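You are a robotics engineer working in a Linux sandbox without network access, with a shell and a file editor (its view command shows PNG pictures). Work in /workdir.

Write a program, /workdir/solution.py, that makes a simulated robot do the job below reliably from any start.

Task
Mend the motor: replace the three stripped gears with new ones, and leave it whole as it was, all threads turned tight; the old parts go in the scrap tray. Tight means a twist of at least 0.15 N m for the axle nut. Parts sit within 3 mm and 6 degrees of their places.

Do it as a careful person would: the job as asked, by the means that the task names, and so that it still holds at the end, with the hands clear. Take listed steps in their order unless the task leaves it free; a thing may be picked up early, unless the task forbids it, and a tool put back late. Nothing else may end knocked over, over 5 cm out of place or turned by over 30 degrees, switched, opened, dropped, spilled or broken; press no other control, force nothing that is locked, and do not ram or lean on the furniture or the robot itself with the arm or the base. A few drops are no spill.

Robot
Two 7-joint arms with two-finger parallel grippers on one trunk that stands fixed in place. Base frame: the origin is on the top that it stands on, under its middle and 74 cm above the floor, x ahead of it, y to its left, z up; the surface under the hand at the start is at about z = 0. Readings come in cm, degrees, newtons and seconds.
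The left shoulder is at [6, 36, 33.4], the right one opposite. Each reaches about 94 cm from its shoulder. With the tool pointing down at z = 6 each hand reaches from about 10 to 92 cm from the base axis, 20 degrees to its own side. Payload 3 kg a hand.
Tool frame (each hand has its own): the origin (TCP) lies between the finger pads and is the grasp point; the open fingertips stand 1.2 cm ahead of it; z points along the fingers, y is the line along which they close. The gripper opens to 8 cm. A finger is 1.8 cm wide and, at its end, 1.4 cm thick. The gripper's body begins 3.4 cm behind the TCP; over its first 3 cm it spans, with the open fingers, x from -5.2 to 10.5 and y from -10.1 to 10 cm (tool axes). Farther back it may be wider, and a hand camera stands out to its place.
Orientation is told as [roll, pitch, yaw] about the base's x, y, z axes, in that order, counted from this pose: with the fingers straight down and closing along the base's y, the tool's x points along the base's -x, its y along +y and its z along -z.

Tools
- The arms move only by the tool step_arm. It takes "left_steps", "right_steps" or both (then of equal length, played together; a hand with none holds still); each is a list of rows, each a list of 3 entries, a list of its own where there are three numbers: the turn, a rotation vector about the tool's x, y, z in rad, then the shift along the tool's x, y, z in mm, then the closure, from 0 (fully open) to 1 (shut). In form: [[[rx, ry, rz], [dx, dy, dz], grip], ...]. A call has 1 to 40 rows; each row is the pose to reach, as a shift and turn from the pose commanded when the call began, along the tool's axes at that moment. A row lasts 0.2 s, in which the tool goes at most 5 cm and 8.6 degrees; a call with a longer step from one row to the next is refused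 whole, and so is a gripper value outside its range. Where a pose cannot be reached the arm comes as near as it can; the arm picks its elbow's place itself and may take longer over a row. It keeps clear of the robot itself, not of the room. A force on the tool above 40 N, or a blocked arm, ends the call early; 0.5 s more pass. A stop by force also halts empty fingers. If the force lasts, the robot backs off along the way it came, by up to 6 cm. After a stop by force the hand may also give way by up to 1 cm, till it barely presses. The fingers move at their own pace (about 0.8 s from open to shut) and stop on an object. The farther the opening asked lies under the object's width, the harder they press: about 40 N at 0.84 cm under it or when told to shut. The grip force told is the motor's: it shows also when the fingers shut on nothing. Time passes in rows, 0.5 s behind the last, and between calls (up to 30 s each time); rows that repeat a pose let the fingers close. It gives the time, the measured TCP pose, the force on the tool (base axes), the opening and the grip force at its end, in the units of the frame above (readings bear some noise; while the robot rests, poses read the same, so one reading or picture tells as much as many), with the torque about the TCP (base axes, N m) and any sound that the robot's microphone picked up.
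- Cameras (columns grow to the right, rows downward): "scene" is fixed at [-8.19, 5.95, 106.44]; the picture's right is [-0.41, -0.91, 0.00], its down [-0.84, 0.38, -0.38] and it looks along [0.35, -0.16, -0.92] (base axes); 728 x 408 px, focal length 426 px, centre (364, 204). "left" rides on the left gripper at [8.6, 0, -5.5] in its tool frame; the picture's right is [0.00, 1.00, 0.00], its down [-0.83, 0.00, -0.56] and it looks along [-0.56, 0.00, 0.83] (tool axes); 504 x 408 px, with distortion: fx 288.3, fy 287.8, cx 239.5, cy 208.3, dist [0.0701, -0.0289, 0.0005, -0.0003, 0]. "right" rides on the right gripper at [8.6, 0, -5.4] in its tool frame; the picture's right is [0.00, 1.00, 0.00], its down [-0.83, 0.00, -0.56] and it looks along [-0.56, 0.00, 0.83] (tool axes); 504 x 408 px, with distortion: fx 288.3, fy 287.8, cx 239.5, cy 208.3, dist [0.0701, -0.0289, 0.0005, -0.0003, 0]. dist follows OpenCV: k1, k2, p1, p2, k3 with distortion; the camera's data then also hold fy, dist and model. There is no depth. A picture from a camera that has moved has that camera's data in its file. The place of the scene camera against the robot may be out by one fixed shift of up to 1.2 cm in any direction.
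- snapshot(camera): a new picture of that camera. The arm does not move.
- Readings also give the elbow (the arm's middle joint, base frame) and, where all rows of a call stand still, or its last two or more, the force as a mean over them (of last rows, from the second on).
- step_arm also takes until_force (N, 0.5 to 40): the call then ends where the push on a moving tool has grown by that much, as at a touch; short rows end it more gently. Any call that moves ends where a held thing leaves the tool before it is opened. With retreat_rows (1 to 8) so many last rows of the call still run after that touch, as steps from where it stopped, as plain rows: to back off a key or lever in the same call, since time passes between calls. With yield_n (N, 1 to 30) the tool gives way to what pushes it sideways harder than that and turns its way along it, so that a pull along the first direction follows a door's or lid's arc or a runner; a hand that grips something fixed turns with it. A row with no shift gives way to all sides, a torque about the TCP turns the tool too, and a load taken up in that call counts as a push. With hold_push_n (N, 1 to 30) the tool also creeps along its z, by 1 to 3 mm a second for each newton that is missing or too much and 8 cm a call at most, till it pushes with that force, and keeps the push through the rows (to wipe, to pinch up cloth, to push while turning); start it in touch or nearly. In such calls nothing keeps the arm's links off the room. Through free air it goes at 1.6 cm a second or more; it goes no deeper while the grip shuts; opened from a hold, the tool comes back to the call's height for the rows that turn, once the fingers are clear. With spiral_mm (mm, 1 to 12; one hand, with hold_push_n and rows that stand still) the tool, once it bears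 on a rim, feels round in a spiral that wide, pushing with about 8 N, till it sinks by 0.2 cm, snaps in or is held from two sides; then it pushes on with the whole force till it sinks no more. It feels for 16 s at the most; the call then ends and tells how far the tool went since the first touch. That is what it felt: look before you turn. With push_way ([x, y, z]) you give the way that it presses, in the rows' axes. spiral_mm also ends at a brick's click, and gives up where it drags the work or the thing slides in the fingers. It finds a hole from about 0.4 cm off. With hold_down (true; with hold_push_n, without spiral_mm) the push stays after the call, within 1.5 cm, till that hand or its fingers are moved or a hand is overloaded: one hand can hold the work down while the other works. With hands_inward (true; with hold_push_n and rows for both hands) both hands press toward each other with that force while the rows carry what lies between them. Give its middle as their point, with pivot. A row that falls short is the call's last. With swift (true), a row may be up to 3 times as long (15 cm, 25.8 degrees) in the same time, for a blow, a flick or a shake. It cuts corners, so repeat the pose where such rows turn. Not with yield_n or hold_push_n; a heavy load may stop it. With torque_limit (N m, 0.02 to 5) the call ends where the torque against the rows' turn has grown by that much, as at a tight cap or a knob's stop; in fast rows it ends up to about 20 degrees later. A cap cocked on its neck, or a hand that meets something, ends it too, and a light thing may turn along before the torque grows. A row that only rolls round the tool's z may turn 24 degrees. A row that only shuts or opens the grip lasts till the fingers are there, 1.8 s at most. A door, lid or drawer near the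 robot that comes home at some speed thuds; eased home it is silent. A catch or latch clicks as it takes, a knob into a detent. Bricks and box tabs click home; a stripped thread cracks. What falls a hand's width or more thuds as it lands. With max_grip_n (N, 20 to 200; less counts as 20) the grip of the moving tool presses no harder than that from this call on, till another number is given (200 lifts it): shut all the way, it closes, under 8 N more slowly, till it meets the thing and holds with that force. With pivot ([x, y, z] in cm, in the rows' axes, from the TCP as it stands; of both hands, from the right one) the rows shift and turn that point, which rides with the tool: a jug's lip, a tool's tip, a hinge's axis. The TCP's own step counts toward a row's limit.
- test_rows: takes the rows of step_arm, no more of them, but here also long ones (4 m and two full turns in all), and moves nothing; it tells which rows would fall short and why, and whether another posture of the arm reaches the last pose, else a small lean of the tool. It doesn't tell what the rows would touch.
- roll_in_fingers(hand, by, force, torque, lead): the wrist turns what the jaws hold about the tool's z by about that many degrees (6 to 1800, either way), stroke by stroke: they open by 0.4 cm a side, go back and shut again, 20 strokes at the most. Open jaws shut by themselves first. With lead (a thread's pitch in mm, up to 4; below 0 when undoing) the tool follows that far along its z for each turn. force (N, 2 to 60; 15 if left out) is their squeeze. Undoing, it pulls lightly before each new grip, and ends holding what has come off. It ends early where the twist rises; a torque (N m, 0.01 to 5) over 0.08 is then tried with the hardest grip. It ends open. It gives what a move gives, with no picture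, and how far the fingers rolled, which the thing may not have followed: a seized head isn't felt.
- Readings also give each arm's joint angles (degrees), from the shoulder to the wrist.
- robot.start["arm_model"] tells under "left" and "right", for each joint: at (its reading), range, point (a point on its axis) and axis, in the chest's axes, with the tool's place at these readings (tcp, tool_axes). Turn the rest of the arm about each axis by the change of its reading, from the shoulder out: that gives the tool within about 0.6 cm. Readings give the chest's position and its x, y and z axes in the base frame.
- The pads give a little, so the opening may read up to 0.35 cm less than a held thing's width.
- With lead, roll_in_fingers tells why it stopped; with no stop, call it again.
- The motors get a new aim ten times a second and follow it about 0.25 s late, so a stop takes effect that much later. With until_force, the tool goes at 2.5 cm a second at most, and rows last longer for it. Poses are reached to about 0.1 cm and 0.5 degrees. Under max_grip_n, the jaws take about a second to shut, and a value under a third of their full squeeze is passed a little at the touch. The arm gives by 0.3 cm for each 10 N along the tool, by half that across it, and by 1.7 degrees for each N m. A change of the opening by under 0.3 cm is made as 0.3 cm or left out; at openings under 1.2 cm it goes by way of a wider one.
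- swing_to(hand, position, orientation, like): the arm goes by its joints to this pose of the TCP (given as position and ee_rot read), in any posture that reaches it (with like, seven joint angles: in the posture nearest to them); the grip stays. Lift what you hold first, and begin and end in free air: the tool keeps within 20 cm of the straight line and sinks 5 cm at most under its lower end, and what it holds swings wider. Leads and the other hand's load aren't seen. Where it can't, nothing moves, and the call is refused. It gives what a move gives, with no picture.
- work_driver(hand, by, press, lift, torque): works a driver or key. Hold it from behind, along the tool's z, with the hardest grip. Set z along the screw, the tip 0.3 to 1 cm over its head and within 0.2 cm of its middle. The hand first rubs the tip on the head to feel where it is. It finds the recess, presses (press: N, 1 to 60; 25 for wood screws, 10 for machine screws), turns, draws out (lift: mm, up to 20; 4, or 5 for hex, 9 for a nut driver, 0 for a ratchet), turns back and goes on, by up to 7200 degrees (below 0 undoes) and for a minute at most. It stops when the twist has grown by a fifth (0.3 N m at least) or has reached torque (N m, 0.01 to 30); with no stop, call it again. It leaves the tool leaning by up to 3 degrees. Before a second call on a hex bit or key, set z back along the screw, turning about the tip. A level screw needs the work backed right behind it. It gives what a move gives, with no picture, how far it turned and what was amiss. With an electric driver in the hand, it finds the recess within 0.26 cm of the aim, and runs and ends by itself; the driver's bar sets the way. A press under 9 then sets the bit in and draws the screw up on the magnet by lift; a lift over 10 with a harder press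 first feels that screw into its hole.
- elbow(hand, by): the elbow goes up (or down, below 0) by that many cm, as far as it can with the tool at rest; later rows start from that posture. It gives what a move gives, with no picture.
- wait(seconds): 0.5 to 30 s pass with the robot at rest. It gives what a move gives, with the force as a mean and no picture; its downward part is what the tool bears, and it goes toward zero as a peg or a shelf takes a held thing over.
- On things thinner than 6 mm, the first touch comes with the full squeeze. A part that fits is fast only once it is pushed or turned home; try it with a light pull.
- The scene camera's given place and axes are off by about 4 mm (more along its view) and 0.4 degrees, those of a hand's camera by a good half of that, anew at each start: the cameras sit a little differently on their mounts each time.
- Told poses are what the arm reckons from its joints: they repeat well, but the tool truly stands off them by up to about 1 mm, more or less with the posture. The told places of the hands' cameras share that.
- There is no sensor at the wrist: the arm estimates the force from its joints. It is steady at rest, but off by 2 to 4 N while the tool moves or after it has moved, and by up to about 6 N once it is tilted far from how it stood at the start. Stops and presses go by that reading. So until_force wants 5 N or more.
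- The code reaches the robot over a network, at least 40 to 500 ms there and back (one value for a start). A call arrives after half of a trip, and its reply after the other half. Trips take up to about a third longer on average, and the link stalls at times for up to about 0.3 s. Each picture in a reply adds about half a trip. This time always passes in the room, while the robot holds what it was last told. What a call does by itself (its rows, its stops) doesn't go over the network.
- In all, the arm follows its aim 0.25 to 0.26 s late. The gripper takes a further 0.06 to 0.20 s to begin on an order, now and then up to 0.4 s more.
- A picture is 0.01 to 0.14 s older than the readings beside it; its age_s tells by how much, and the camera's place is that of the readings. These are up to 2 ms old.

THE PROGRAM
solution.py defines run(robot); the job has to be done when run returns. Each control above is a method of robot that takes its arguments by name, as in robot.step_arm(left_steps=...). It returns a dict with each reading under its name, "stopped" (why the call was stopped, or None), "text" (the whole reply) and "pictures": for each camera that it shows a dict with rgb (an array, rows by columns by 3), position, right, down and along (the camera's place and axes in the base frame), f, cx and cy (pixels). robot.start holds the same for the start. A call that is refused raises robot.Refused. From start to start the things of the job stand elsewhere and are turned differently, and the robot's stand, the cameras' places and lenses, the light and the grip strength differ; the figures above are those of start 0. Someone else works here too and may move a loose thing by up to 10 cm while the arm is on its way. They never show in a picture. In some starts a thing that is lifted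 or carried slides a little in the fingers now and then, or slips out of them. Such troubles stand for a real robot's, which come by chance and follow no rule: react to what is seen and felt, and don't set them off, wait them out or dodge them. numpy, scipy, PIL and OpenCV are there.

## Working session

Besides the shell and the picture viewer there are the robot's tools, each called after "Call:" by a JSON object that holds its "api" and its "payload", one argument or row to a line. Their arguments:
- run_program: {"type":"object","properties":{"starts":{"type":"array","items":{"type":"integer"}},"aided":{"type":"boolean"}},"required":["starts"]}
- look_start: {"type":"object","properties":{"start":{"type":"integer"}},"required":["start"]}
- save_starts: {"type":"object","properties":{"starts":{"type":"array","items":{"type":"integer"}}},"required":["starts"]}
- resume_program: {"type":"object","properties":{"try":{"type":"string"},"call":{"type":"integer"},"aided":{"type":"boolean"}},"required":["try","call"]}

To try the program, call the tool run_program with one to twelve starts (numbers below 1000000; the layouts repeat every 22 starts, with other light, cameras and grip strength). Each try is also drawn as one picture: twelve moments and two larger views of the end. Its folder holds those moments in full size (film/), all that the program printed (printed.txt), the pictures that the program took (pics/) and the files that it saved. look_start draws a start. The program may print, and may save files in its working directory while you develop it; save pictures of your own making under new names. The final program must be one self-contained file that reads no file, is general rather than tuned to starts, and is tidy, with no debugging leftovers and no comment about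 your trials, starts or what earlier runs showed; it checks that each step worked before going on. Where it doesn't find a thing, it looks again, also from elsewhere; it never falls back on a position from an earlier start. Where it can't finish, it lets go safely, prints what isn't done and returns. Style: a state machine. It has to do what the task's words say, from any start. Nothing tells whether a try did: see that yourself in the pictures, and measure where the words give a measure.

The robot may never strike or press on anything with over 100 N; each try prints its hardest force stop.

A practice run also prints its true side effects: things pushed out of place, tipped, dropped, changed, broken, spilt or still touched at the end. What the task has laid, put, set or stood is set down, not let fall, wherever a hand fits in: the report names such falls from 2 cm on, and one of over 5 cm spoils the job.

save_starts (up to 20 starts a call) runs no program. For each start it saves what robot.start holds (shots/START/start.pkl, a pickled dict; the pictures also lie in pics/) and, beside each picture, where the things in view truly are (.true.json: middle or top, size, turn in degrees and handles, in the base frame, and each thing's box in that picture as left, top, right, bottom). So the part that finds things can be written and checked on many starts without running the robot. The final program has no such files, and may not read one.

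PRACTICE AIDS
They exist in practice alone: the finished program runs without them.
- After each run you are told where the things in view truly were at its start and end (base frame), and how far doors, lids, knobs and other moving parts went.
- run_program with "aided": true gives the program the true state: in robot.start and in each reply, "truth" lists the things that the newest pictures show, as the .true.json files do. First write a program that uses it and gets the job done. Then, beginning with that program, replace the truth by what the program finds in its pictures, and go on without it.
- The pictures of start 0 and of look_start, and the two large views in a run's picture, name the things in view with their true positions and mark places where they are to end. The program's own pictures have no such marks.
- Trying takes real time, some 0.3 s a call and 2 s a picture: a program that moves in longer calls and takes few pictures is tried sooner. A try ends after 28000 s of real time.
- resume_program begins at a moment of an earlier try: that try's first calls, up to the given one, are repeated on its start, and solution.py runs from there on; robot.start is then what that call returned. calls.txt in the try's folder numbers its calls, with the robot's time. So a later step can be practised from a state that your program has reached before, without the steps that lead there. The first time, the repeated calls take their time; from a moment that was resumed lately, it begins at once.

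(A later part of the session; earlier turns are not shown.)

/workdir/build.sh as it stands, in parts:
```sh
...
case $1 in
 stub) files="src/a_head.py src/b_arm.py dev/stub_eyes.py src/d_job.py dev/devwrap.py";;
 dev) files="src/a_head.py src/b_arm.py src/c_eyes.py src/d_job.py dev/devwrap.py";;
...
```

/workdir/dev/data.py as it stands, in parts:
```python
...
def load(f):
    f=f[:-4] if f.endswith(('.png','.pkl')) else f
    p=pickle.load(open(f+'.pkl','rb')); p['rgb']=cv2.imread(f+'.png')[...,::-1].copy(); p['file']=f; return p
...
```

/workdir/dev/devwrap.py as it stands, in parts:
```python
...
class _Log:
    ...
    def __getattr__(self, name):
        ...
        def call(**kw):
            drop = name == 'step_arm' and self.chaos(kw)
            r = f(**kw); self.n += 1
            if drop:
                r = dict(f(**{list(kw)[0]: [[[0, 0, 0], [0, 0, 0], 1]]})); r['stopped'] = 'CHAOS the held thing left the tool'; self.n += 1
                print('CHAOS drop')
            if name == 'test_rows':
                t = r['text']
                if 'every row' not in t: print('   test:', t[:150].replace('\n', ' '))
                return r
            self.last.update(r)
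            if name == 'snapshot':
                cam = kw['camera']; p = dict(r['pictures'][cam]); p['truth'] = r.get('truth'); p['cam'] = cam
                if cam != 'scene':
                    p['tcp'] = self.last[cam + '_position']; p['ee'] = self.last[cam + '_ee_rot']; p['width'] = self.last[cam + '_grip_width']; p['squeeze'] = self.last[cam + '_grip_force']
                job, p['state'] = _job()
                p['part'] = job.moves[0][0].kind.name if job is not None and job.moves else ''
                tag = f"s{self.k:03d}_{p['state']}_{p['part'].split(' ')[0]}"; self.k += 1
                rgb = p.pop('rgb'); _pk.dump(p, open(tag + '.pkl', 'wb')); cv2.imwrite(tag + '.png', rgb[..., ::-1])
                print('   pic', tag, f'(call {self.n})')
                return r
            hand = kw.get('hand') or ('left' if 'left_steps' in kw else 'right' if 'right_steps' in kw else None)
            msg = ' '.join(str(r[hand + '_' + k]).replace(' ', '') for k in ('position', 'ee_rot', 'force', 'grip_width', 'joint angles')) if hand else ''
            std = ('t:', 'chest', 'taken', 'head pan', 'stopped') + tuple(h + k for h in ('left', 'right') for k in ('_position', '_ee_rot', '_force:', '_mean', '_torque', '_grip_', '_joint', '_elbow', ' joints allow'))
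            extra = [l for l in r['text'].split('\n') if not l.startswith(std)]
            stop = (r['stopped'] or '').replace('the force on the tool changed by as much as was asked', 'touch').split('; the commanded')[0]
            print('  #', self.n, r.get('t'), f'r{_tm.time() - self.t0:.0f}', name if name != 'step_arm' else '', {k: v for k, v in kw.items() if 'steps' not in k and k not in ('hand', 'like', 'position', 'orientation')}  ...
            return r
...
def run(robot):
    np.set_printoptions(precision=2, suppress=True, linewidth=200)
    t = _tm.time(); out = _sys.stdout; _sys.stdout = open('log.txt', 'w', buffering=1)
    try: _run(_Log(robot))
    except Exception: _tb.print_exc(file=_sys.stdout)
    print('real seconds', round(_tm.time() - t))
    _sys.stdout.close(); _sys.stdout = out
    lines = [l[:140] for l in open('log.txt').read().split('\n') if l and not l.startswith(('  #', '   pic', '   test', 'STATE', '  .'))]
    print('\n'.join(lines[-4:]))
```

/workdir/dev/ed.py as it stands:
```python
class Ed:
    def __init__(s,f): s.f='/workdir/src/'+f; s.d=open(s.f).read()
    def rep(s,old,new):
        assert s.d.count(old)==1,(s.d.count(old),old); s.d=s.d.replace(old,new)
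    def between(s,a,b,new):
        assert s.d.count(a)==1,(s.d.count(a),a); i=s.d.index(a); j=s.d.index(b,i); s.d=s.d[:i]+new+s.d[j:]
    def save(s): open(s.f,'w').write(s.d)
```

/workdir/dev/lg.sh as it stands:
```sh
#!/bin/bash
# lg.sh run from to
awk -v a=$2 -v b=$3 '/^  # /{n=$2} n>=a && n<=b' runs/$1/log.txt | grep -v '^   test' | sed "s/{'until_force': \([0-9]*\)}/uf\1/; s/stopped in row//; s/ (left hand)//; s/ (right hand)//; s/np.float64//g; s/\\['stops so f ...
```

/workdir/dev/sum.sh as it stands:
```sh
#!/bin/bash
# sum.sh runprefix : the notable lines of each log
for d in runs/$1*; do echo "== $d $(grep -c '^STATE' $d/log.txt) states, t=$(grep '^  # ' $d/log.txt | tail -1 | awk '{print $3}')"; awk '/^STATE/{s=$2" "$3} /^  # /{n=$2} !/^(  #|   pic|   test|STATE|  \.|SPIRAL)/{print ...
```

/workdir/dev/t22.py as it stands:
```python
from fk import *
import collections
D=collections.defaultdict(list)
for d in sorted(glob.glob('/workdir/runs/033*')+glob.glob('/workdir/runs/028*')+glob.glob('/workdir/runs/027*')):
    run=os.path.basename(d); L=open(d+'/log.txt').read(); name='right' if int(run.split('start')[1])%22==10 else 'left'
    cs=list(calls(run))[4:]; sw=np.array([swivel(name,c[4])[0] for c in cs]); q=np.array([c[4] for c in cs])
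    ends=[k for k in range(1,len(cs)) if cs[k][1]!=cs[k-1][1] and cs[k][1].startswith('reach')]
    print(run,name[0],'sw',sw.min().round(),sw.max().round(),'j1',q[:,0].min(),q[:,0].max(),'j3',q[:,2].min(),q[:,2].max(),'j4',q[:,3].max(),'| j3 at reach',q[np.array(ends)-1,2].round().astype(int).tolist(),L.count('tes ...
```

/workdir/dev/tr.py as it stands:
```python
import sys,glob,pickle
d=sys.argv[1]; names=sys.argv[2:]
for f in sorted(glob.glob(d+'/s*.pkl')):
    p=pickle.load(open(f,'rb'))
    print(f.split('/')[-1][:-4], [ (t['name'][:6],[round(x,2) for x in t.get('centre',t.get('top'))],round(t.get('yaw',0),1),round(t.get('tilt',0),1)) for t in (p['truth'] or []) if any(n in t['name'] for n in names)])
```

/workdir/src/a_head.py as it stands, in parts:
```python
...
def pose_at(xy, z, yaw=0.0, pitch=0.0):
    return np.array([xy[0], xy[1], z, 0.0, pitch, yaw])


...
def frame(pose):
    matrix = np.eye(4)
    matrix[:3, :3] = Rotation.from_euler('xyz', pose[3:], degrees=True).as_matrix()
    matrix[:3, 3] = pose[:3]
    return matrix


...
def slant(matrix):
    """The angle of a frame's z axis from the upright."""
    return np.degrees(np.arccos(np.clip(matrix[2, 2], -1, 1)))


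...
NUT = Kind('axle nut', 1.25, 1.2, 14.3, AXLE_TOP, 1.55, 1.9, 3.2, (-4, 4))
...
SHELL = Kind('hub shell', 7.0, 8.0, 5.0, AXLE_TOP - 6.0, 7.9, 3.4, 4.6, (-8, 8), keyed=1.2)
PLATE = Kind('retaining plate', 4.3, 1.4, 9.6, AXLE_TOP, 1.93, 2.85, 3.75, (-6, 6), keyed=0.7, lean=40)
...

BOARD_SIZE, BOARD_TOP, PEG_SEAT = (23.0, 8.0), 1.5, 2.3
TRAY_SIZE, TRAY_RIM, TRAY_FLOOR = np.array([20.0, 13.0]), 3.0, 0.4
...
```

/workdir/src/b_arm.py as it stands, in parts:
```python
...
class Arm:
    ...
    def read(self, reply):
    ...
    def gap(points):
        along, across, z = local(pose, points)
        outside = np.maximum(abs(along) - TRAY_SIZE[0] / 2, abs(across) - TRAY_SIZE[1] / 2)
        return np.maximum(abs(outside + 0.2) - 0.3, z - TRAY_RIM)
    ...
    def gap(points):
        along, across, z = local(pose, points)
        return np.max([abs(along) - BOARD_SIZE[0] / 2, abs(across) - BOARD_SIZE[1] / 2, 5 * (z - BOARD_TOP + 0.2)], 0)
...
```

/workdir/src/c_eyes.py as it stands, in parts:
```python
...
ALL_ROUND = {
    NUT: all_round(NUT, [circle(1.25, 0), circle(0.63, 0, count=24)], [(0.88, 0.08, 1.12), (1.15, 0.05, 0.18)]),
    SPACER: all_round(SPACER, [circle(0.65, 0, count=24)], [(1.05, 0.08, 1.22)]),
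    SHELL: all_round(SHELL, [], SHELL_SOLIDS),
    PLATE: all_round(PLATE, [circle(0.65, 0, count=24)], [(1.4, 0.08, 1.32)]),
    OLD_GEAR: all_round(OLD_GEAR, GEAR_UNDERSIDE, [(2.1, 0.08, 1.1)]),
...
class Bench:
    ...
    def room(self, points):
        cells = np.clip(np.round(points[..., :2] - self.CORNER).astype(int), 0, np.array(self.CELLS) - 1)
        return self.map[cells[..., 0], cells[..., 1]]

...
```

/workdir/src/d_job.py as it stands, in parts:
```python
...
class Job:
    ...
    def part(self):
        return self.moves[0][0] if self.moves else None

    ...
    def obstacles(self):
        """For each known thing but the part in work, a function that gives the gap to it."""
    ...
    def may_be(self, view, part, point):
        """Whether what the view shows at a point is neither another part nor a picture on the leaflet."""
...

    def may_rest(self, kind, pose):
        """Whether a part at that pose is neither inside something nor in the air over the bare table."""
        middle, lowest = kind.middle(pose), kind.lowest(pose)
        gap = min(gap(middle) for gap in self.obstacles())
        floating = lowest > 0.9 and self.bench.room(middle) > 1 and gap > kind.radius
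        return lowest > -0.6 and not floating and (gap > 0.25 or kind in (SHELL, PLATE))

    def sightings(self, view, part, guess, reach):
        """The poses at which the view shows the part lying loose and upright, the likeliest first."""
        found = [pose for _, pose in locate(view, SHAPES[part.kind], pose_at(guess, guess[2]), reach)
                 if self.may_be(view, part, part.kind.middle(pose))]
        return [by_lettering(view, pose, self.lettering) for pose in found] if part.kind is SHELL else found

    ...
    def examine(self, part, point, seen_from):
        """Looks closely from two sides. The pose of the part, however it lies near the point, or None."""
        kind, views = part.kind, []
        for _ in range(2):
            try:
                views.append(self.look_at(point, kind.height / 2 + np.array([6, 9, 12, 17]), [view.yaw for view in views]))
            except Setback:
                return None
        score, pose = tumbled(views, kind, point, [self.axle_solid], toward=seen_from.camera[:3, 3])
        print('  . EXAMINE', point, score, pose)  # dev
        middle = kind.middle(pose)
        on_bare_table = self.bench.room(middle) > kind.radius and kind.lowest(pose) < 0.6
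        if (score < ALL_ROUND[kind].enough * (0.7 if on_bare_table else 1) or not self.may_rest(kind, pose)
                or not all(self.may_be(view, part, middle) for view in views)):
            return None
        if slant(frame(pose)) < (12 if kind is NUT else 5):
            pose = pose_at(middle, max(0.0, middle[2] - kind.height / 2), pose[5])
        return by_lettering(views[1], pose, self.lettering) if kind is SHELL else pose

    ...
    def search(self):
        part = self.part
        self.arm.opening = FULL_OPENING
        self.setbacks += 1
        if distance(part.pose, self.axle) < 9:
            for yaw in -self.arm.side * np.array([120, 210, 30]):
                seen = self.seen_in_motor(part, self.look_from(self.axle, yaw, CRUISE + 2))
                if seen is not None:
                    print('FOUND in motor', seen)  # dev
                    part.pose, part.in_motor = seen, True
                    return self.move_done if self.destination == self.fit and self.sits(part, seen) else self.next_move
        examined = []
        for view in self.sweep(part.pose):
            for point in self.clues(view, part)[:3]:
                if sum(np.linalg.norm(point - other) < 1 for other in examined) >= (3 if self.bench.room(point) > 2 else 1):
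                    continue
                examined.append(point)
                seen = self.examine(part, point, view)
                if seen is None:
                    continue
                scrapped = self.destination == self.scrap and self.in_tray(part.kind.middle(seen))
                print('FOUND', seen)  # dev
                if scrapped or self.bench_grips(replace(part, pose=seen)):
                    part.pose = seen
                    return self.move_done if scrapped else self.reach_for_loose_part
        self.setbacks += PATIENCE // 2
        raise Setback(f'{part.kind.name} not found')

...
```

```bash
cd /workdir && sed -i 's/(23.0, 8.0), 1.5/(22.0, 8.0), 1.5/' src/a_head.py; dev/lg.sh 033_start191 300 310 170; python dev/tr.py runs/033_start191 'axle spacer' | grep -v '\[\]' | sed -n '/s05[0-9]/p' | cut -c1-120; dev/lg.sh 033_start210 300 308 170;  python dev/tr.py runs/033_start210 'axle spacer' | grep -v '\[\]' | sed -n '/s05[0-9]\|s06/p' | cut -c1-120
```

```text
  # 301 696.6 r1045   [51.79,49.96,13.43] [0.0,-0.1,-60.0] [-0.4,-1.0,0.6] 3.58 [41.6,16.2,-56.0,140.7,25.6,32.6,-95.2]  
  # 302 697.8 r1047   [51.86,50.12,7.33] [0.3,0.3,-60.0] [0.5,-2.1,1.5] 3.58 [31.6,26.3,-43.2,138.5,40.3,27.3,-105.5]  
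   pic s054_reach_for_loose_part_spacer (call 303)
STATE grasp spacer
  # 304 699.6 r1050   [51.97,50.02,3.56] [0.1,-0.1,-60.0] [0.6,-2.8,-0.1] 3.58 [25.1,31.5,-35.4,136.1,47.0,24.5,-110.5]  
  # 305 701.9 r1052  uf7 [51.93,50.03,1.35] [-0.4,0.1,-60.0] [0.6,-1.3,0.8] 3.58 [23.2,35.1,-32.8,134.2,50.7,23.8,-113.0]  
  # 307 703.3 r1053   [51.92,50.01,1.35] [-0.4,0.1,-60.0] [0.6,-1.2,0.8] 0.0 [23.2,35.1,-32.8,134.2,50.7,23.8,-113.0]  
grasp: the part has left the fingers
STATE recover spacer
   pic s055_recover_spacer (call 308)
  # 309 704.8 r1054   [51.92,50.01,1.34] [-0.4,0.1,-60.0] [0.6,-1.1,0.8] 3.41 [23.2,35.1,-32.8,134.2,50.7,23.7,-113.0]  
s050_reach_for_loose_part_hub [('axle s', [51.9, 50.1, 0.7], -43.0, 0)]
s054_reach_for_loose_part_spacer [('axle s', [51.9, 50.1, 0.7], -43.0, 0)]
s055_recover_spacer [('axle s', [59.7, 48.8, 0.7], -20.0, 0)]
s056_search_spacer [('axle s', [59.7, 48.8, 0.7], -20.0, 0)]
s057_search_spacer [('axle s', [59.7, 48.8, 0.7], -20.0, 0)]
s058_search_spacer [('axle s', [59.7, 48.8, 0.7], -20.0, 0)]
s059_reach_for_loose_part_spacer [('axle s', [59.7, 48.8, 0.7], -20.0, 0)]
  # 300 716.2 r1004   [62.05,41.8,19.37] [0.0,0.0,-30.2] [0.9,-0.3,-1.2] 3.58 [28.2,15.8,-34.8,123.3,12.9,44.3,-45.0]  
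  # 301 717.8 r1005   [61.87,41.89,7.3] [0.1,-0.1,-29.9] [1.4,-0.5,0.5] 3.58 [20.8,30.2,-25.4,123.4,24.7,31.1,-52.9]  
   pic s053_reach_for_loose_part_spacer (call 302)
STATE grasp spacer
  # 303 719.9 r1008   [61.99,42.02,3.59] [0.0,-0.1,-30.0] [0.1,0.9,0.3] 3.58 [19.1,35.5,-23.1,121.5,28.9,28.1,-55.9]  
  # 304 722.3 r1010  uf7 [61.95,42.01,1.38] [0.0,-0.1,-29.9] [-0.3,-0.4,0.4] 3.58 [17.4,38.4,-21.0,120.4,30.4,26.1,-56.9]  
  # 306 723.9 r1011   [61.95,42.0,1.39] [0.1,-0.1,-29.9] [-0.2,-0.4,0.3] 0.0 [17.4,38.4,-21.0,120.4,30.4,26.1,-56.9]  
grasp: the part has left the fingers
STATE recover spacer
   pic s054_recover_spacer (call 307)
  # 308 725.7 r1012   [61.95,42.0,1.39] [0.1,-0.1,-29.9] [-0.2,-0.4,0.3] 3.4 [17.4,38.4,-21.0,120.4,30.4,26.1,-56.9]  
s053_reach_for_loose_part_spacer [('axle s', [62.0, 42.0, 0.7], 36.0, 0)]
s054_recover_spacer [('axle s', [59.3, 34.5, 0.7], 21.0, 0)]
s055_search_spacer [('axle s', [59.3, 34.5, 0.7], 21.0, 0)]
s056_search_spacer [('axle s', [59.3, 34.5, 0.7], 21.0, 0)]
s057_search_spacer [('axle s', [59.3, 34.5, 0.7], 21.0, 0)]
s058_carry_spacer [('axle s', [59.3, 34.6, 5.7], 21.0, 0)]
s059_set_aside_spacer [('axle s', [54.0, 52.2, 7.0], -155.0, 6)]
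s060_set_aside_spacer [('axle s', [54.1, 52.1, 0.7], -155.0, 0)]
s061_reach_for_loose_part_spacer [('axle s', [54.1, 52.1, 0.7], -155.0, 0)]
s062_carry_spacer [('axle s', [54.1, 52.1, 5.6], -156.0, 0)]
s063_fit_spacer [('axle s', [15.0, 2.1, 18.3], 84.0, 0)]
s064_check_seat_spacer [('axle s', [15.0, 2.0, 13.7], 84.0, 0)]
s067_fit_axle [('axle s', [15.0, 2.0, 13.7], 84.0, 0)]
s068_check_seat_axle [('axle s', [15.0, 2.0, 13.6], 83.0, 0)]
```

```bash
cd /workdir/dev && cat > e8.py <<'E'
from ed import Ed
e=Ed('d_job.py')
e.between("    def may_rest(self","    def sightings(self",'''    def in_the_open(self, kind, point):
        """Whether nothing but bare table is near a part at that point."""
        return min(gap(point) for gap in [self.bench.room, *self.obstacles()]) > kind.radius + 0.5

    def may_rest(self, kind, pose):
        """Whether a part at that pose is neither inside something nor in the air."""
        middle, lowest = kind.middle(pose), kind.lowest(pose)
        inside = kind not in (SHELL, PLATE) and min(gap(middle) for gap in self.obstacles()) < 0.25
        return lowest > -0.6 and not inside and not (lowest > 0.7 and self.in_the_open(kind, middle))

''')
e.between("        on_bare_table = self.bench.room(middle)","            pose = pose_at(middle, max","""        alone = self.in_the_open(kind, middle)
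        if (score < ALL_ROUND[kind].enough * (0.7 if alone else 1) or not self.may_rest(kind, pose)
                or not all(self.may_be(view, part, middle) for view in views)):
            return None
        if slant(frame(pose)) < (30 if alone else 12 if kind is NUT else 5):
""")
e.rep("pose = pose_at(middle, max(0.0, middle[2] - kind.height / 2), pose[5])","pose = pose_at(middle, 0.0 if alone else max(0.0, middle[2] - kind.height / 2), pose[5])")
e.rep("(3 if self.bench.room(point) > 2 else 1)","(3 if self.in_the_open(part.kind, point) else 1)")
e.save()
E
python e8.py && cd .. && python - <<'E'
s=open('/workdir/dev/devwrap.py').read()
s=s.replace("extra = [l for l in r['text'].split('\\n') if not l.startswith(std)]","extra = [l[:160] for l in r['text'].split('\\n') if not l.startswith(std + ('stops so far', 'hardest press')) and not (name == 'elbow' and 'out of reach' in l)]")
s=s.replace("print('\\n'.join(lines[-4:]))","print('\\n'.join(lines[-3:-1]))")
open('/workdir/dev/devwrap.py','w').write(s)
E
./build.sh dev
```

```text
(no output)
```

Call:
{"api": "run_program", "payload": {
  "starts": [190,191,207,208,201,170,157,184,180,165,159,155],
  "aided": true
}}

```text
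start 190: the program ran to its end; ended at 952 s after 405 calls; force stops 0; side effects: none; picture: runs/034_start190/film.png
truly, at the start (base frame, cm): planet gear middle [26.3, -21.5, 2.9], turned -103.0 degrees; planet gear middle [24.6, -28.8, 2.9], turned -72.0 degrees; planet gear middle [22.9, -36.1, 2.9], turned -41.0 degrees; hub shell middle [15.0, -8.0, 9.0], turned -90.0 degrees; axle nut middle [15.0, -8.0, 14.9], turned -90.0 degrees; mot scrap top [22.8, 16.9, 0.4], turned -92.0 degrees; hub motor leaflet middle [43.8, -4.6, 13.3], turned -89.0 degrees; yellow lead middle [38.2, -57.6, 0.3]; green lead middle [30.3, -57.5, 0.3]; white lead middle [45.9, -56.0, 0.3]; gear board middle [24.6, -28.8, 1.5], turned -103.0 degrees
truly, at the end (base frame, cm): hub shell middle [15.0, -8.0, 9.0], turned -91.0 degrees; axle nut middle [15.0, -8.0, 14.9], turned -110.0 degrees; stripped gear middle [22.6, 10.0, 1.0], turned -89.0 degrees; stripped gear middle [26.6, 16.7, 1.0], turned 0.0 degrees; stripped gear middle [20.8, 19.3, 1.0], turned -5.0 degrees; mot scrap top [22.8, 16.9, 0.4], turned -92.0 degrees; scrap tray middle [22.8, 16.9, 1.5], turned -92.0 degrees; hub motor core middle [15.0, -8.0, 8.0], turned -90.0 degrees; hub motor leaflet middle [43.8, -4.6, 13.3], turned -89.0 degrees; yellow t-shirt middle [33.1, 44.1, 3.5], its own corners (two of the hem, then the upper outer ends) [[27.1, 41.7, 0.1], [32.2, 46.4, 0.1], [43.9, 43.1, 0.1], [35.5, 40.3, 0.1]], the middle of its top edge [34.7, 41.9, 7.6], 17% lying open
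FOUND [  52.39   47.5     0.      0.      0.   -143.87]
The motor is mended.

start 191: the program ran to its end; ended at 905 s after 351 calls; force stops 0; side effects: none; picture: runs/034_start191/film.png
truly, at the start (base frame, cm): planet gear middle [23.2, -14.5, 2.9], turned -88.0 degrees; planet gear middle [23.5, -22.0, 2.9], turned -57.0 degrees; planet gear middle [23.7, -29.5, 2.9], turned -26.0 degrees; hub shell middle [15.0, 2.0, 9.0], turned -90.0 degrees; axle nut middle [15.0, 2.0, 14.9], turned -90.0 degrees; mot scrap top [23.5, 27.6, 0.4], turned -98.0 degrees; hub motor leaflet middle [44.0, 3.9, 13.3], turned -87.0 degrees
truly, at the end (base frame, cm): hub shell middle [15.0, 2.0, 9.0], turned -90.0 degrees; axle nut middle [15.0, 2.0, 14.9], turned 123.0 degrees; stripped gear middle [25.1, 24.3, 1.0], turned 0.0 degrees; stripped gear middle [22.9, 20.1, 1.0], turned -90.0 degrees; stripped gear middle [27.3, 31.0, 1.0], turned -5.0 degrees; mot scrap top [23.5, 27.6, 0.4], turned -98.0 degrees; scrap tray middle [23.5, 27.6, 1.5], turned -98.0 degrees; hub motor core middle [15.0, 2.0, 8.0], turned -90.0 degrees; hub motor leaflet middle [44.0, 3.9, 13.3], turned -87.0 degrees; yellow t-shirt middle [33.1, 54.1, 3.5], its own corners (two of the hem, then the upper outer ends) [[27.1, 51.7, 0.1], [32.2, 56.4, 0.1], [43.9, 53.1, 0.1], [35.6, 50.2, 0.1]], the middle of its top edge [34.7, 51.9, 7.6], 17% lying open
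SPIRAL hub shell [-0.03 -0.06 -0.03  0.08 -0.04 -0.04]
The motor is mended.

start 207: the program ran to its end; ended at 1056 s after 378 calls; force stops 0; side effects: none; picture: runs/034_start207/film.png
truly, at the start (base frame, cm): planet gear middle [22.9, -20.7, 2.9], turned -93.0 degrees; planet gear middle [22.5, -28.2, 2.9], turned -62.0 degrees; planet gear middle [22.1, -35.7, 2.9], turned -31.0 degrees; hub shell middle [15.0, -8.0, 9.0], turned -90.0 degrees; axle spacer middle [15.0, -8.0, 13.6], turned -90.0 degrees; axle nut middle [15.0, -8.0, 14.9], turned -90.0 degrees; hub motor leaflet middle [43.0, -7.0, 13.3], turned -88.0 degrees
truly, at the end (base frame, cm): hub shell middle [15.0, -8.0, 9.0], turned -90.0 degrees; stripped gear middle [21.3, 8.8, 1.0], turned -105.0 degrees; stripped gear middle [24.1, 17.6, 1.0], turned -14.0 degrees; stripped gear middle [18.4, 16.2, 1.0], turned -5.0 degrees; mot scrap top [22.4, 16.1, 0.4], turned -98.0 degrees; scrap tray middle [22.4, 16.1, 1.5], turned -98.0 degrees; hub motor core middle [15.0, -8.0, 8.0], turned -90.0 degrees; hub motor leaflet middle [43.0, -7.0, 13.3], turned -88.0 degrees; gear board middle [22.5, -28.2, 1.5], turned -93.0 degrees
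SPIRAL new gear [ 0.02  0.   -0.18  0.5   0.19 -0.04]
The motor is mended.

start 208: the program ran to its end; ended at 949 s after 421 calls; force stops 0; side effects: none; picture: runs/034_start208/film.png
truly, at the start (base frame, cm): planet gear middle [20.5, -3.2, 2.9], turned -80.0 degrees; planet gear middle [21.8, -10.6, 2.9], turned -49.0 degrees; planet gear middle [23.2, -18.0, 2.9], turned -18.0 degrees; hub shell middle [15.0, 12.0, 9.0], turned -90.0 degrees; axle nut middle [15.0, 12.0, 14.9], turned -90.0 degrees; mot scrap top [25.0, 32.9, 0.4], turned -92.0 degrees; hub motor leaflet middle [43.3, 12.2, 13.3], turned -90.0 degrees; yellow t-shirt middle [33.1, 64.1, 3.5], its own corners (two of the hem, then the upper outer ends) [[27.1, 61.7, 0.1], [32.2, 66.4, 0.1], [43.9, 63.1, 0.1], [35.5, 60.3, 0.1]], the middle of its top edge [34.7, 61.9, 7.6], 17% lying open
truly, at the end (base frame, cm): planet gear middle [11.6, 12.0, 8.9], turned -7.0 degrees; planet gear middle [16.7, 9.1, 8.9], turned 154.0 degrees; planet gear middle [16.7, 14.9, 8.9], turned -47.0 degrees; hub shell middle [15.0, 12.0, 9.0], turned -90.0 degrees; axle spacer middle [15.0, 12.0, 13.6], turned -109.0 degrees; axle nut middle [15.0, 12.0, 14.9], turned 69.0 degrees; stripped gear middle [27.2, 35.4, 1.0], turned -165.0 degrees; stripped gear middle [25.1, 30.7, 1.0], turned 20.0 degrees; stripped gear middle [25.1, 30.7, 2.2], turned 120.0 degrees; mot scrap top [25.0, 32.9, 0.4], turned -92.0 degrees; scrap tray middle [25.0, 32.9, 1.5], turned -92.0 degrees; hub motor leaflet middle [43.3, 12.2, 13.3], turned -90.0 degrees; hub motor core middle [15.0, 12.0, 8.0], turned -90.0 degrees; yellow t-shirt middle [33.1, 64.1, 3.5], its own corners (two of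 the hem, then the upper outer ends) [[27.1, 61.7, 0.1], [32.2, 66.4, 0.1], [43.9, 63.1, 0.1], [35.5, 60.3, 0.1]], the middle of its top edge [34.7, 61.9, 7.6], 17% lying open
CAUGHT spacer [ 0.01 -0.01  0.99 -0.1  -0.1  -0.1 ]
The motor is mended.

start 201: the program ran to its end; ended at 875 s after 365 calls; force stops 0; side effects: none; picture: runs/034_start201/film.png
truly, at the start (base frame, cm): planet gear middle [21.3, -15.4, 2.9], turned -92.0 degrees; planet gear middle [21.0, -22.9, 2.9], turned -61.0 degrees; planet gear middle [20.8, -30.3, 2.9], turned -30.0 degrees; hub shell middle [15.0, 2.0, 9.0], turned -90.0 degrees; axle spacer middle [15.0, 2.0, 13.6], turned -90.0 degrees; axle nut middle [15.0, 2.0, 14.9], turned -90.0 degrees; hub motor leaflet middle [44.1, 2.6, 13.3], turned -75.0 degrees
truly, at the end (base frame, cm): hub shell middle [15.0, 2.0, 9.0], turned -90.0 degrees; axle spacer middle [15.0, 2.0, 13.6], turned -48.0 degrees; axle nut middle [15.0, 2.0, 14.9], turned -108.0 degrees; stripped gear middle [19.3, 22.9, 1.0], turned -91.0 degrees; stripped gear middle [23.7, 30.8, 1.0], turned -15.0 degrees; stripped gear middle [19.1, 23.6, 2.2], turned -67.0 degrees; mot scrap top [19.9, 27.4, 0.4], turned -97.0 degrees; scrap tray middle [19.9, 27.4, 1.5], turned -97.0 degrees; hub motor core middle [15.0, 2.0, 8.0], turned -90.0 degrees; hub motor leaflet middle [44.1, 2.6, 13.3], turned -75.0 degrees; yellow t-shirt middle [33.1, 54.1, 3.5], its own corners (two of the hem, then the upper outer ends) [[27.1, 51.7, 0.1], [32.2, 56.4, 0.1], [43.9, 53.1, 0.1], [35.6, 50.2, 0.1]], the middle of its top edge [34.7, 51.9, 7.6], 17% lying open
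SPIRAL new gear [ 0.03 -0.05 -0.16  0.2   0.4  -0.08]
The motor is mended.

start 170: the program ran to its end; ended at 978 s after 378 calls; force stops 0; side effects: none; picture: runs/034_start170/film.png
truly, at the start (base frame, cm): planet gear middle [23.4, -20.8, 2.9], turned -97.0 degrees; planet gear middle [22.4, -28.2, 2.9], turned -66.0 degrees; planet gear middle [21.5, -35.7, 2.9], turned -35.0 degrees; hub shell middle [15.0, -8.0, 9.0], turned -90.0 degrees; axle spacer middle [15.0, -8.0, 13.6], turned -90.0 degrees; axle nut middle [15.0, -8.0, 14.9], turned -90.0 degrees; hub motor leaflet middle [45.3, -7.8, 13.3], turned -86.0 degrees; green lead middle [30.3, -57.5, 0.3]; yellow lead middle [38.2, -57.6, 0.3]; blue lead middle [22.6, -57.6, 0.3]; white lead middle [45.9, -56.0, 0.3]; green plug middle [32.3, -67.1, 0.6], turned 0.0 degrees; green plug middle [28.3, -67.1, 0.6], turned 0.0 degrees; yellow plug middle [36.1, -67.1, 0.6], turned 0.0 degrees; blue plug middle [24.5, -67.1, 0.6], turned 0.0 degrees; yellow plug middle [40.1, -67.1, 0.6], turned 0.0 degrees
truly, at the end (base frame, cm): hub shell middle [15.0, -8.0, 9.0], turned -90.0 degrees; axle spacer middle [15.0, -8.0, 13.6], turned -103.0 degrees; axle nut middle [15.0, -8.0, 14.9], turned -49.0 degrees; stripped gear middle [24.4, 9.9, 1.0], turned -75.0 degrees; stripped gear middle [22.0, 16.3, 1.0], turned -59.0 degrees; stripped gear middle [19.5, 23.4, 1.0], turned -64.0 degrees; mot scrap top [21.7, 16.3, 0.4], turned -70.0 degrees; scrap tray middle [21.7, 16.3, 1.5], turned -70.0 degrees; hub motor core middle [15.0, -8.0, 8.0], turned -90.0 degrees; hub motor leaflet middle [45.3, -7.8, 13.3], turned -86.0 degrees; gear board middle [22.4, -28.2, 1.5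], turned -97.0 degrees
SPIRAL new gear [ 0.02  0.02 -0.14  0.1  -0.01 -0.23]
The motor is mended.

start 157: the program ran to its end; ended at 1154 s after 477 calls; force stops 0; side effects: none; picture: runs/034_start157/film.png
truly, at the start (base frame, cm): planet gear middle [21.3, -15.4, 2.9], turned -92.0 degrees; planet gear middle [21.0, -22.9, 2.9], turned -61.0 degrees; planet gear middle [20.8, -30.3, 2.9], turned -30.0 degrees; hub shell middle [15.0, 2.0, 9.0], turned -90.0 degrees; axle spacer middle [15.0, 2.0, 13.6], turned -90.0 degrees; axle nut middle [15.0, 2.0, 14.9], turned -90.0 degrees; hub motor leaflet middle [44.1, 2.6, 13.3], turned -75.0 degrees
truly, at the end (base frame, cm): hub shell middle [15.0, 2.0, 9.0], turned -90.0 degrees; axle spacer middle [15.0, 2.0, 13.6], turned -49.0 degrees; axle nut middle [15.0, 2.0, 14.9], turned 72.0 degrees; stripped gear middle [19.0, 20.5, 1.0], turned -91.0 degrees; stripped gear middle [21.5, 27.1, 1.0], turned -31.0 degrees; stripped gear middle [19.0, 21.0, 2.2], turned -81.0 degrees; mot scrap top [19.9, 27.4, 0.4], turned -97.0 degrees; scrap tray middle [19.9, 27.4, 1.5], turned -97.0 degrees; hub motor core middle [15.0, 2.0, 8.0], turned -90.0 degrees; hub motor leaflet middle [44.1, 2.6, 13.3], turned -75.0 degrees
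FOUND [ 20.99 -15.72   2.63  28.77  -2.73 -25.11]
The motor is mended.

start 184: the program ran to its end; ended at 863 s after 348 calls; force stops 0; side effects: none; picture: runs/034_start184/film.png
truly, at the start (base frame, cm): planet gear middle [22.4, -14.7, 2.9], turned -88.0 degrees; planet gear middle [22.7, -22.2, 2.9], turned -57.0 degrees; planet gear middle [23.0, -29.7, 2.9], turned -26.0 degrees; hub shell middle [15.0, 2.0, 9.0], turned -90.0 degrees; axle nut middle [15.0, 2.0, 14.9], turned -90.0 degrees; mot scrap top [24.4, 27.1, 0.4], turned -101.0 degrees; hub motor leaflet middle [45.4, 4.9, 13.3], turned -91.0 degrees; white lead middle [45.9, -46.0, 0.3]
truly, at the end (base frame, cm): hub shell middle [15.0, 2.0, 9.0], turned -90.0 degrees; axle nut middle [15.0, 2.0, 14.9], turned 73.0 degrees; stripped gear middle [25.5, 23.7, 1.0], turned -16.0 degrees; stripped gear middle [23.0, 19.7, 1.0], turned -90.0 degrees; stripped gear middle [28.1, 30.3, 1.0], turned -5.0 degrees; mot scrap top [24.4, 27.1, 0.4], turned -101.0 degrees; scrap tray middle [24.4, 27.1, 1.5], turned -101.0 degrees; hub motor core middle [15.0, 2.0, 8.0], turned -90.0 degrees; hub motor leaflet middle [45.4, 4.9, 13.3], turned -91.0 degrees; yellow t-shirt middle [33.1, 54.1, 3.5], its own corners (two of the hem, then the upper outer ends) [[27.1, 51.7, 0.1], [32.2, 56.4, 0.1], [43.9, 53.1, 0.1], [35.6, 50.2, 0.1]], the middle of its top edge [34.7, 51.9, 7.6], 17% lying open
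SPIRAL new gear [ 0.03 -0.01 -0.15  0.1   0.   -0.07]
The motor is mended.

start 180: the program ran to its end; ended at 910 s after 354 calls; force stops 0; side effects: none; picture: runs/034_start180/film.png
truly, at the start (base frame, cm): planet gear middle [23.6, -14.4, 2.9], turned -95.0 degrees; planet gear middle [22.9, -21.8, 2.9], turned -64.0 degrees; planet gear middle [22.2, -29.3, 2.9], turned -33.0 degrees; hub shell middle [15.0, 2.0, 9.0], turned -90.0 degrees; axle nut middle [15.0, 2.0, 14.9], turned -90.0 degrees; mot scrap top [24.6, 22.5, 0.4], turned -101.0 degrees; hub motor leaflet middle [44.0, 2.0, 13.3], turned -90.0 degrees; white lead middle [45.9, -46.0, 0.3]
truly, at the end (base frame, cm): hub shell middle [15.0, 2.0, 9.0], turned -90.0 degrees; axle nut middle [15.0, 2.0, 14.9], turned 72.0 degrees; stripped gear middle [25.5, 19.6, 1.0], turned -15.0 degrees; stripped gear middle [23.2, 15.4, 1.0], turned -104.0 degrees; stripped gear middle [24.8, 24.8, 1.0], turned -35.0 degrees; mot scrap top [24.6, 22.5, 0.4], turned -101.0 degrees; hub motor core middle [15.0, 2.0, 8.0], turned -90.0 degrees; scrap tray middle [24.6, 22.5, 1.5], turned -101.0 degrees; hub motor leaflet middle [44.0, 2.0, 13.3], turned -90.0 degrees; gear board middle [22.9, -21.8, 1.5], turned -95.0 degrees
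CAUGHT hub shell [-0.01  0.02  2.95  0.36 -0.11 -0.09]
The motor is mended.

start 165: the program ran to its end; ended at 875 s after 346 calls; force stops 0; side effects: none; picture: runs/034_start165/film.png
truly, at the start (base frame, cm): planet gear middle [23.5, -13.9, 2.9], turned -90.0 degrees; planet gear middle [23.5, -21.4, 2.9], turned -59.0 degrees; planet gear middle [23.6, -28.9, 2.9], turned -28.0 degrees; hub shell middle [15.0, 2.0, 9.0], turned -90.0 degrees; axle spacer middle [15.0, 2.0, 13.6], turned -90.0 degrees; axle nut middle [15.0, 2.0, 14.9], turned -90.0 degrees; hub motor leaflet middle [45.6, 1.9, 13.3], turned -85.0 degrees; white lead middle [45.9, -46.0, 0.3]
truly, at the end (base frame, cm): hub shell middle [15.0, 2.0, 9.0], turned -90.0 degrees; axle spacer middle [15.0, 2.0, 13.6], turned -117.0 degrees; axle nut middle [15.0, 2.0, 14.9], turned 133.0 degrees; stripped gear middle [29.4, 24.7, 1.0], turned 0.0 degrees; stripped gear middle [23.9, 24.9, 1.0], turned -15.0 degrees; stripped gear middle [26.0, 20.7, 1.0], turned -80.0 degrees; mot scrap top [25.9, 27.8, 0.4], turned -91.0 degrees; scrap tray middle [25.9, 27.8, 1.5], turned -91.0 degrees; hub motor core middle [15.0, 2.0, 8.0], turned -90.0 degrees; hub motor leaflet middle [45.6, 1.9, 13.3], turned -85.0 degrees
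The motor is mended.

start 159: the program ran to its end; ended at 889 s after 351 calls; force stops 0; side effects: none; picture: runs/034_start159/film.png
truly, at the start (base frame, cm): planet gear middle [27.3, -24.5, 2.9], turned -103.0 degrees; planet gear middle [25.7, -31.8, 2.9], turned -72.0 degrees; planet gear middle [24.0, -39.1, 2.9], turned -41.0 degrees; hub shell middle [15.0, -8.0, 9.0], turned -90.0 degrees; axle spacer middle [15.0, -8.0, 13.6], turned -90.0 degrees; axle nut middle [15.0, -8.0, 14.9], turned -90.0 degrees; white lead middle [45.9, -56.0, 0.3]; yellow lead middle [38.2, -57.6, 0.3]; white plug middle [43.9, -65.6, 0.6], turned 0.0 degrees; white plug middle [47.9, -65.6, 0.6], turned 0.0 degrees; hub motor leaflet middle [45.1, -6.3, 13.3], turned -85.0 degrees; green lead middle [30.3, -57.5, 0.3]; yellow plug middle [40.1, -67.1, 0.6], turned 0.0 degrees; yellow plug middle [36.1, -67.1, 0.6], turned 0.0 degrees; green plug middle [32.3, -67.1, 0.6], turned 0.0 degrees; green plug middle [28.3, -67.1, 0.6], turned 0.0 degrees
truly, at the end (base frame, cm): hub shell middle [15.0, -8.0, 9.0], turned -90.0 degrees; axle spacer middle [15.0, -8.0, 13.6], turned -62.0 degrees; axle nut middle [15.0, -8.0, 14.9], turned -50.0 degrees; stripped gear middle [23.6, 10.8, 1.0], turned -90.0 degrees; stripped gear middle [23.1, 19.8, 1.0], turned -15.0 degrees; stripped gear middle [19.4, 15.0, 1.0], turned 10.0 degrees; mot scrap top [23.1, 17.3, 0.4], turned -88.0 degrees; scrap tray middle [23.1, 17.3, 1.5], turned -88.0 degrees; hub motor core middle [15.0, -8.0, 8.0], turned -90.0 degrees; hub motor leaflet middle [45.1, -6.3, 13.3], turned -85.0 degrees
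SPIRAL new gear [ 0.02  0.04 -0.14 -0.21 -0.22 -0.17]
The motor is mended.

start 155: the program ran to its end; ended at 889 s after 351 calls; force stops 0; side effects: none; picture: runs/034_start155/film.png
truly, at the start (base frame, cm): planet gear middle [27.3, -22.9, 2.9], turned -106.0 degrees; planet gear middle [25.2, -30.1, 2.9], turned -75.0 degrees; planet gear middle [23.1, -37.3, 2.9], turned -44.0 degrees; hub shell middle [15.0, -8.0, 9.0], turned -90.0 degrees; axle nut middle [15.0, -8.0, 14.9], turned -90.0 degrees; mot scrap top [21.4, 12.5, 0.4], turned -94.0 degrees; hub motor leaflet middle [44.4, -8.1, 13.3], turned -88.0 degrees; gear board middle [25.2, -30.1, 1.5], turned -106.0 degrees; green lead middle [30.3, -57.5, 0.3]; blue lead middle [22.6, -57.6, 0.3]; yellow lead middle [38.2, -57.6, 0.3]; white lead middle [45.9, -56.0, 0.3]; green plug middle [28.3, -67.1, 0.6], turned 0.0 degrees; green plug middle [32.3, -67.1, 0.6], turned 0.0 degrees
truly, at the end (base frame, cm): hub shell middle [15.0, -8.0, 9.0], turned -90.0 degrees; axle spacer middle [15.0, -8.0, 13.6], turned -105.0 degrees; axle nut middle [15.0, -8.0, 14.9], turned -50.0 degrees; stripped gear middle [23.2, 10.1, 1.0], turned -180.0 degrees; stripped gear middle [21.2, 5.7, 1.0], turned -89.0 degrees; stripped gear middle [21.7, 15.0, 1.0], turned -65.0 degrees; mot scrap top [21.4, 12.5, 0.4], turned -94.0 degrees; scrap tray middle [21.4, 12.5, 1.5], turned -94.0 degrees; hub motor core middle [15.0, -8.0, 8.0], turned -90.0 degrees; hub motor leaflet middle [44.4, -8.1, 13.3], turned -88.0 degrees; yellow t-shirt middle [33.1, 44.1, 3.5], its own corners (two of the hem, then the upper outer ends) [[27.1, 41.7, 0.1], [32.2, 46.4, 0.1], [43.9, 43.1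, 0.1], [35.5, 40.3, 0.1]], the middle of its top edge [34.7, 41.9, 7.6], 17% lying open
SPIRAL new gear [ 0.03  0.03 -0.17  0.12  0.2  -0.17]
The motor is mended.
```

```bash
cd /workdir && dev/sum.sh 034 140 | grep -v "real seconds\|mended"; grep -c swing_to runs/034*/log.txt | tr '\n' ' '; grep -h "leant\|out of reach" runs/034*/log.txt | cut -c1-220 | head; cd dev; sed -i "s/glob.glob('\/workdir\/runs\/033\*').*:/glob.glob('\/workdir\/runs\/'+__import__('sys').argv[1]+'*')):/" t22.py; python t22.py 034 | cut -c1-200
```

```text
== runs/034_start155 113 states, t=889.4
== runs/034_start157 142 states, t=1153.4
  [113 set_aside retaining] set_aside: the part has left the fingers
  [128 search retaining] FOUND [ 58.44  50.02   0.     0.     0.   134.71]
  [220 lift new] lift: the part has left the fingers
  [233 search new] FOUND [ 21.   -15.68   2.66  28.91  -3.48 -25.75]
  [241 lift new] lift: the part has left the fingers
  [269 search new] FOUND [ 20.99 -15.72   2.63  28.77  -2.73 -25.11]
== runs/034_start159 113 states, t=889.3
== runs/034_start165 113 states, t=875.1
== runs/034_start170 119 states, t=977.9
== runs/034_start180 113 states, t=909.9
  [297 fit hub] CAUGHT hub shell [-0.01  0.02  2.95  0.36 -0.11 -0.09]
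== runs/034_start184 113 states, t=862.8
== runs/034_start190 126 states, t=951.9
  [312 fit spacer] fit: the part has left the fingers
  [322 search spacer] FOUND [  51.44   33.81    1.17   89.38   -0.   -174.57]
  [351 search spacer] FOUND [  52.39   47.5     0.      0.      0.   -143.87]
== runs/034_start191 113 states, t=904.6
  [266 fit retaining] TWIST retaining plate 1 [ 0.    0.02  0.58 -0.2   0.1  -0.43]
== runs/034_start201 119 states, t=874.7
== runs/034_start207 119 states, t=1056.3
== runs/034_start208 119 states, t=948.8
  [388 fit spacer] CAUGHT spacer [ 0.01 -0.01  0.99 -0.1  -0.1  -0.1 ]
runs/034_start155/log.txt:2 runs/034_start157/log.txt:2 runs/034_start159/log.txt:2 runs/034_start165/log.txt:1 runs/034_start170/log.txt:2 runs/034_start180/log.txt:1 runs/034_start184/log.txt:1 runs/034_start190/log.txt:2 runs/034_start191/log.txt:1 runs/034_start201/log.txt:1 runs/034_start207/log.txt:2 runs/034_start208/log.txt:4 034_start155 l sw -42.0 37.0 j1 -29.3 81.9 j3 -23.4 112.8 j4 173.3 | j3 at reach [10, 3, -9, 16, -21, 18, 40, 47, 12, -4, 78, 31, 12, 12] 0
034_start157 l sw -41.0 30.0 j1 -29.4 128.2 j3 -60.3 92.3 j4 170.7 | j3 at reach [9, 11, -4, -2, -26, 5, 66, 12, 6, 0, 2, -28, 6, 4, -23, 63, 38, 5, 2] 0
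034_start159 l sw -38.0 35.0 j1 -40.2 69.4 j3 -26.5 122.0 j4 172.5 | j3 at reach [20, 1, 0, 12, -26, 18, 16, 32, 43, 9, 75, 32, 12, 13] 0
034_start165 l sw -38.0 17.0 j1 -21.0 88.3 j3 -54.3 68.4 j4 173.1 | j3 at reach [2, -6, -7, 11, -13, 11, 10, -11, 3, 0, 8, 37, 1, 17] 0
034_start170 l sw -42.0 42.0 j1 -28.3 69.0 j3 -33.0 112.1 j4 173.8 | j3 at reach [34, 1, -12, 14, -26, 24, 54, 48, 29, 14, -7, 78, 32, 14, 12] 0
034_start180 l sw -27.0 28.0 j1 -20.2 83.3 j3 -41.7 57.5 j4 173.7 | j3 at reach [11, -7, -14, 4, -20, 27, -11, -22, 0, -2, 26, 36, -2, 18] 0
034_start184 l sw -38.0 19.0 j1 -20.3 85.8 j3 -57.0 77.4 j4 172.7 | j3 at reach [6, -7, -11, 4, -21, 13, 28, -28, 2, -2, 9, 46, -2, 21] 0
034_start190 l sw -42.0 34.0 j1 -42.9 75.2 j3 -30.5 124.3 j4 172.8 | j3 at reach [30, -2, -4, 10, -30, 15, 14, 26, 24, 9, 78, 44, 28, -15, -29, 24] 0
034_start191 l sw -38.0 22.0 j1 -22.3 126.1 j3 -64.1 68.7 j4 172.8 | j3 at reach [14, -6, -24, -10, -35, 4, 22, -27, 3, 1, 2, 50, 29, 10] 0
034_start201 l sw -29.0 22.0 j1 -9.3 127.5 j3 -88.9 74.5 j4 172.3 | j3 at reach [8, 16, -3, -25, -8, 0, -20, -17, -8, -12, -26, 52, 5, -20, 7] 0
034_start207 l sw -40.0 36.0 j1 -43.1 75.1 j3 -32.0 116.4 j4 173.6 | j3 at reach [36, 3, -10, 13, -26, 17, 21, 33, 15, 4, -32, 77, 32, 14, 16] 0
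034_start208 r sw -29.0 38.0 j1 -81.8 67.8 j3 -20.2 141.9 j4 173.5 | j3 at reach [32, 36, 23, 49, 15, 26, 141, 30, 18, 89, -1, 48, 45, 24, 30] 36
```

```bash
cd /workdir && cat > dev/final.py <<'E'
import sys,glob,pickle,numpy as np
for d in sorted(glob.glob('/workdir/runs/'+sys.argv[1]+'*')):
    first={}; last={}
    for f in sorted(glob.glob(d+'/s*.pkl')):
        p=pickle.load(open(f,'rb'))
        for t in p['truth'] or []:
            if t['name']=='retaining plate':
                first.setdefault('plate',t); last['plate']=t
        g=[t for t in p['truth'] or [] if t['name']=='planet gear' and t['centre'][2]>8 and t['centre'][2]<9.5]
        if len(g)==3: last['g']=[(t['centre'][2],t['yaw'],t['tilt']) for t in g]
    print(d[-12:],first['plate']['centre'],first['plate']['yaw'],'->',last['plate']['centre'],last['plate']['yaw'],last.get('g'))
E
python dev/final.py 034; python dev/final.py 033
```

```text
034_start155 [14.1, -8.0, 10.3] -90.0 -> [14.1, -8.0, 10.3] -90.0 [(8.9, -153.0, 0), (8.9, -20.0, 0), (8.9, 167.0, 0)]
034_start157 [14.1, 2.0, 10.3] -90.0 -> [14.2, 2.0, 10.3] -90.0 [(8.9, -140.0, 0), (8.9, -7.0, 0), (8.9, -153.0, 0)]
034_start159 [14.1, -8.0, 10.3] -90.0 -> [14.1, -8.0, 10.3] -90.0 [(8.9, 180.0, 0), (8.9, 7.0, 0), (8.9, -179.0, 0)]
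034_start165 [14.1, 2.0, 10.3] -90.0 -> [14.1, 2.0, 10.3] -90.0 [(8.9, -167.0, 0), (8.9, 7.0, 0), (8.9, 153.0, 0)]
034_start170 [14.2, -8.0, 10.3] -90.0 -> [14.1, -8.0, 10.3] -90.0 [(8.9, -20.0, 0), (8.9, -7.0, 0), (8.9, 86.0, 0)]
034_start180 [14.2, 2.0, 10.3] -90.0 -> [14.1, 2.0, 10.3] -90.0 [(8.9, -167.0, 0), (8.9, -6.0, 0), (8.9, 154.0, 0)]
034_start184 [14.2, 2.0, 10.3] -90.0 -> [14.1, 2.0, 10.3] -91.0 [(8.9, -166.0, 0), (8.9, 7.0, 0), (8.9, 153.0, 0)]
034_start190 [14.2, -8.0, 10.3] -90.0 -> [14.1, -8.0, 10.3] -90.0 [(8.9, 166.0, 0), (8.9, -7.0, 0), (8.9, 153.0, 0)]
034_start191 [14.2, 2.0, 10.3] -90.0 -> [14.1, 2.0, 10.3] -90.0 [(8.9, -168.0, 0), (8.9, 6.0, 0), (8.9, 153.0, 0)]
034_start201 [14.2, 2.0, 10.3] -90.0 -> [14.2, 2.0, 10.3] -90.0 [(8.9, -153.0, 0), (8.9, -7.0, 0), (8.9, 180.0, 0)]
034_start207 [14.2, -8.0, 10.3] -90.0 -> [14.1, -8.0, 10.3] -90.0 [(8.9, -6.0, 0), (8.9, -6.0, 0), (8.9, -33.0, 0)]
034_start208 [14.2, 12.0, 10.3] -90.0 -> [14.2, 12.0, 10.3] -90.0 [(8.9, -7.0, 0), (8.9, 154.0, 0), (8.9, -47.0, 0)]
033_start170 [14.2, -8.0, 10.3] -90.0 -> [14.1, -8.0, 10.3] -90.0 [(8.9, -21.0, 0), (8.9, -8.0, 0), (8.9, -47.0, 0)]
033_start171 [14.1, -8.0, 10.3] -90.0 -> [14.1, -8.0, 10.3] -90.0 [(8.9, -153.0, 0), (8.9, 20.0, 0), (8.9, -167.0, 0)]
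033_start174 [14.1, 2.0, 10.3] -90.0 -> [14.2, 2.0, 10.3] -90.0 [(8.9, -167.0, 0), (8.9, -6.0, 0), (8.9, 127.0, 0)]
033_start190 [14.2, -8.0, 10.3] -90.0 -> [51.8, 43.3, 0.7] -20.0 None
033_start191 [14.2, 2.0, 10.3] -90.0 -> [14.2, 2.0, 10.3] -90.0 [(8.9, -167.0, 0), (8.9, -7.0, 0), (8.9, 153.0, 0)]
033_start192 [14.1, -8.0, 10.3] -90.0 -> [14.2, -8.0, 10.3] -90.0 [(8.9, -20.0, 0), (8.9, -7.0, 0), (8.9, -126.0, 0)]
033_start193 [14.2, -8.0, 10.3] -90.0 -> [14.2, -8.0, 10.3] -90.0 [(8.9, -154.0, 0), (8.9, 19.0, 0), (8.9, -168.0, 0)]
033_start195 [14.1, -8.0, 10.3] -90.0 -> [14.1, -8.0, 10.3] -90.0 [(8.9, -168.0, 0), (8.9, 6.0, 0), (8.9, -180.0, 0)]
033_start201 [14.2, 2.0, 10.3] -90.0 -> [14.1, 2.0, 10.3] -90.0 [(8.9, -153.0, 0), (8.9, 7.0, 0), (8.9, 127.0, 0)]
033_start207 [14.2, -8.0, 10.3] -90.0 -> [14.1, -8.0, 10.3] -90.0 [(8.9, -7.0, 0), (8.9, -7.0, 0), (8.9, -114.0, 0)]
033_start208 [14.1, 12.0, 10.3] -90.0 -> [14.1, 12.0, 10.3] -90.0 [(8.9, -7.0, 0), (8.9, 153.0, 0), (8.9, 6.0, 0)]
033_start210 [14.2, 2.0, 10.3] -90.0 -> [14.1, 2.0, 10.3] -90.0 [(8.9, 166.0, 0), (8.9, -20.0, 0), (8.9, 73.0, 0)]
```

```bash
cd /workdir && cat > build.sh <<'E'
#!/bin/bash
# usage: build.sh dev|final
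cd /workdir
python - $1 <<'P'
import sys
files=['src/a_head.py','src/b_arm.py','src/c_eyes.py','src/d_job.py']+(['dev/devwrap.py'] if sys.argv[1]=='dev' else [])
text='\n\n\n'.join(open(f).read().strip('\n') for f in files)+'\n'
if sys.argv[1]=='final': text=''.join(l for l in text.splitlines(True) if not l.rstrip().endswith('# dev'))
open('/workdir/solution.py','w').write(text)
P
python -m py_compile solution.py
E
./build.sh final; wc -l solution.py; python -m pyflakes solution.py 2>&1 | head -3; rm -rf src_v6; cp -r src src_v6
sed -i 's/^_CHAOS = .*/_CHAOS = 0.3/; s/^_SEED = .*/_SEED = 5/' dev/devwrap.py; ./build.sh dev; grep -n "^_TIP\|^_CHAOS\|^_ONLY" solution.py
```

```text
1616 solution.py
python3.13: No module named pyflakes
1639:_CHAOS = 0.3
1640:_ONLY = None
1642:_TIP = False
```

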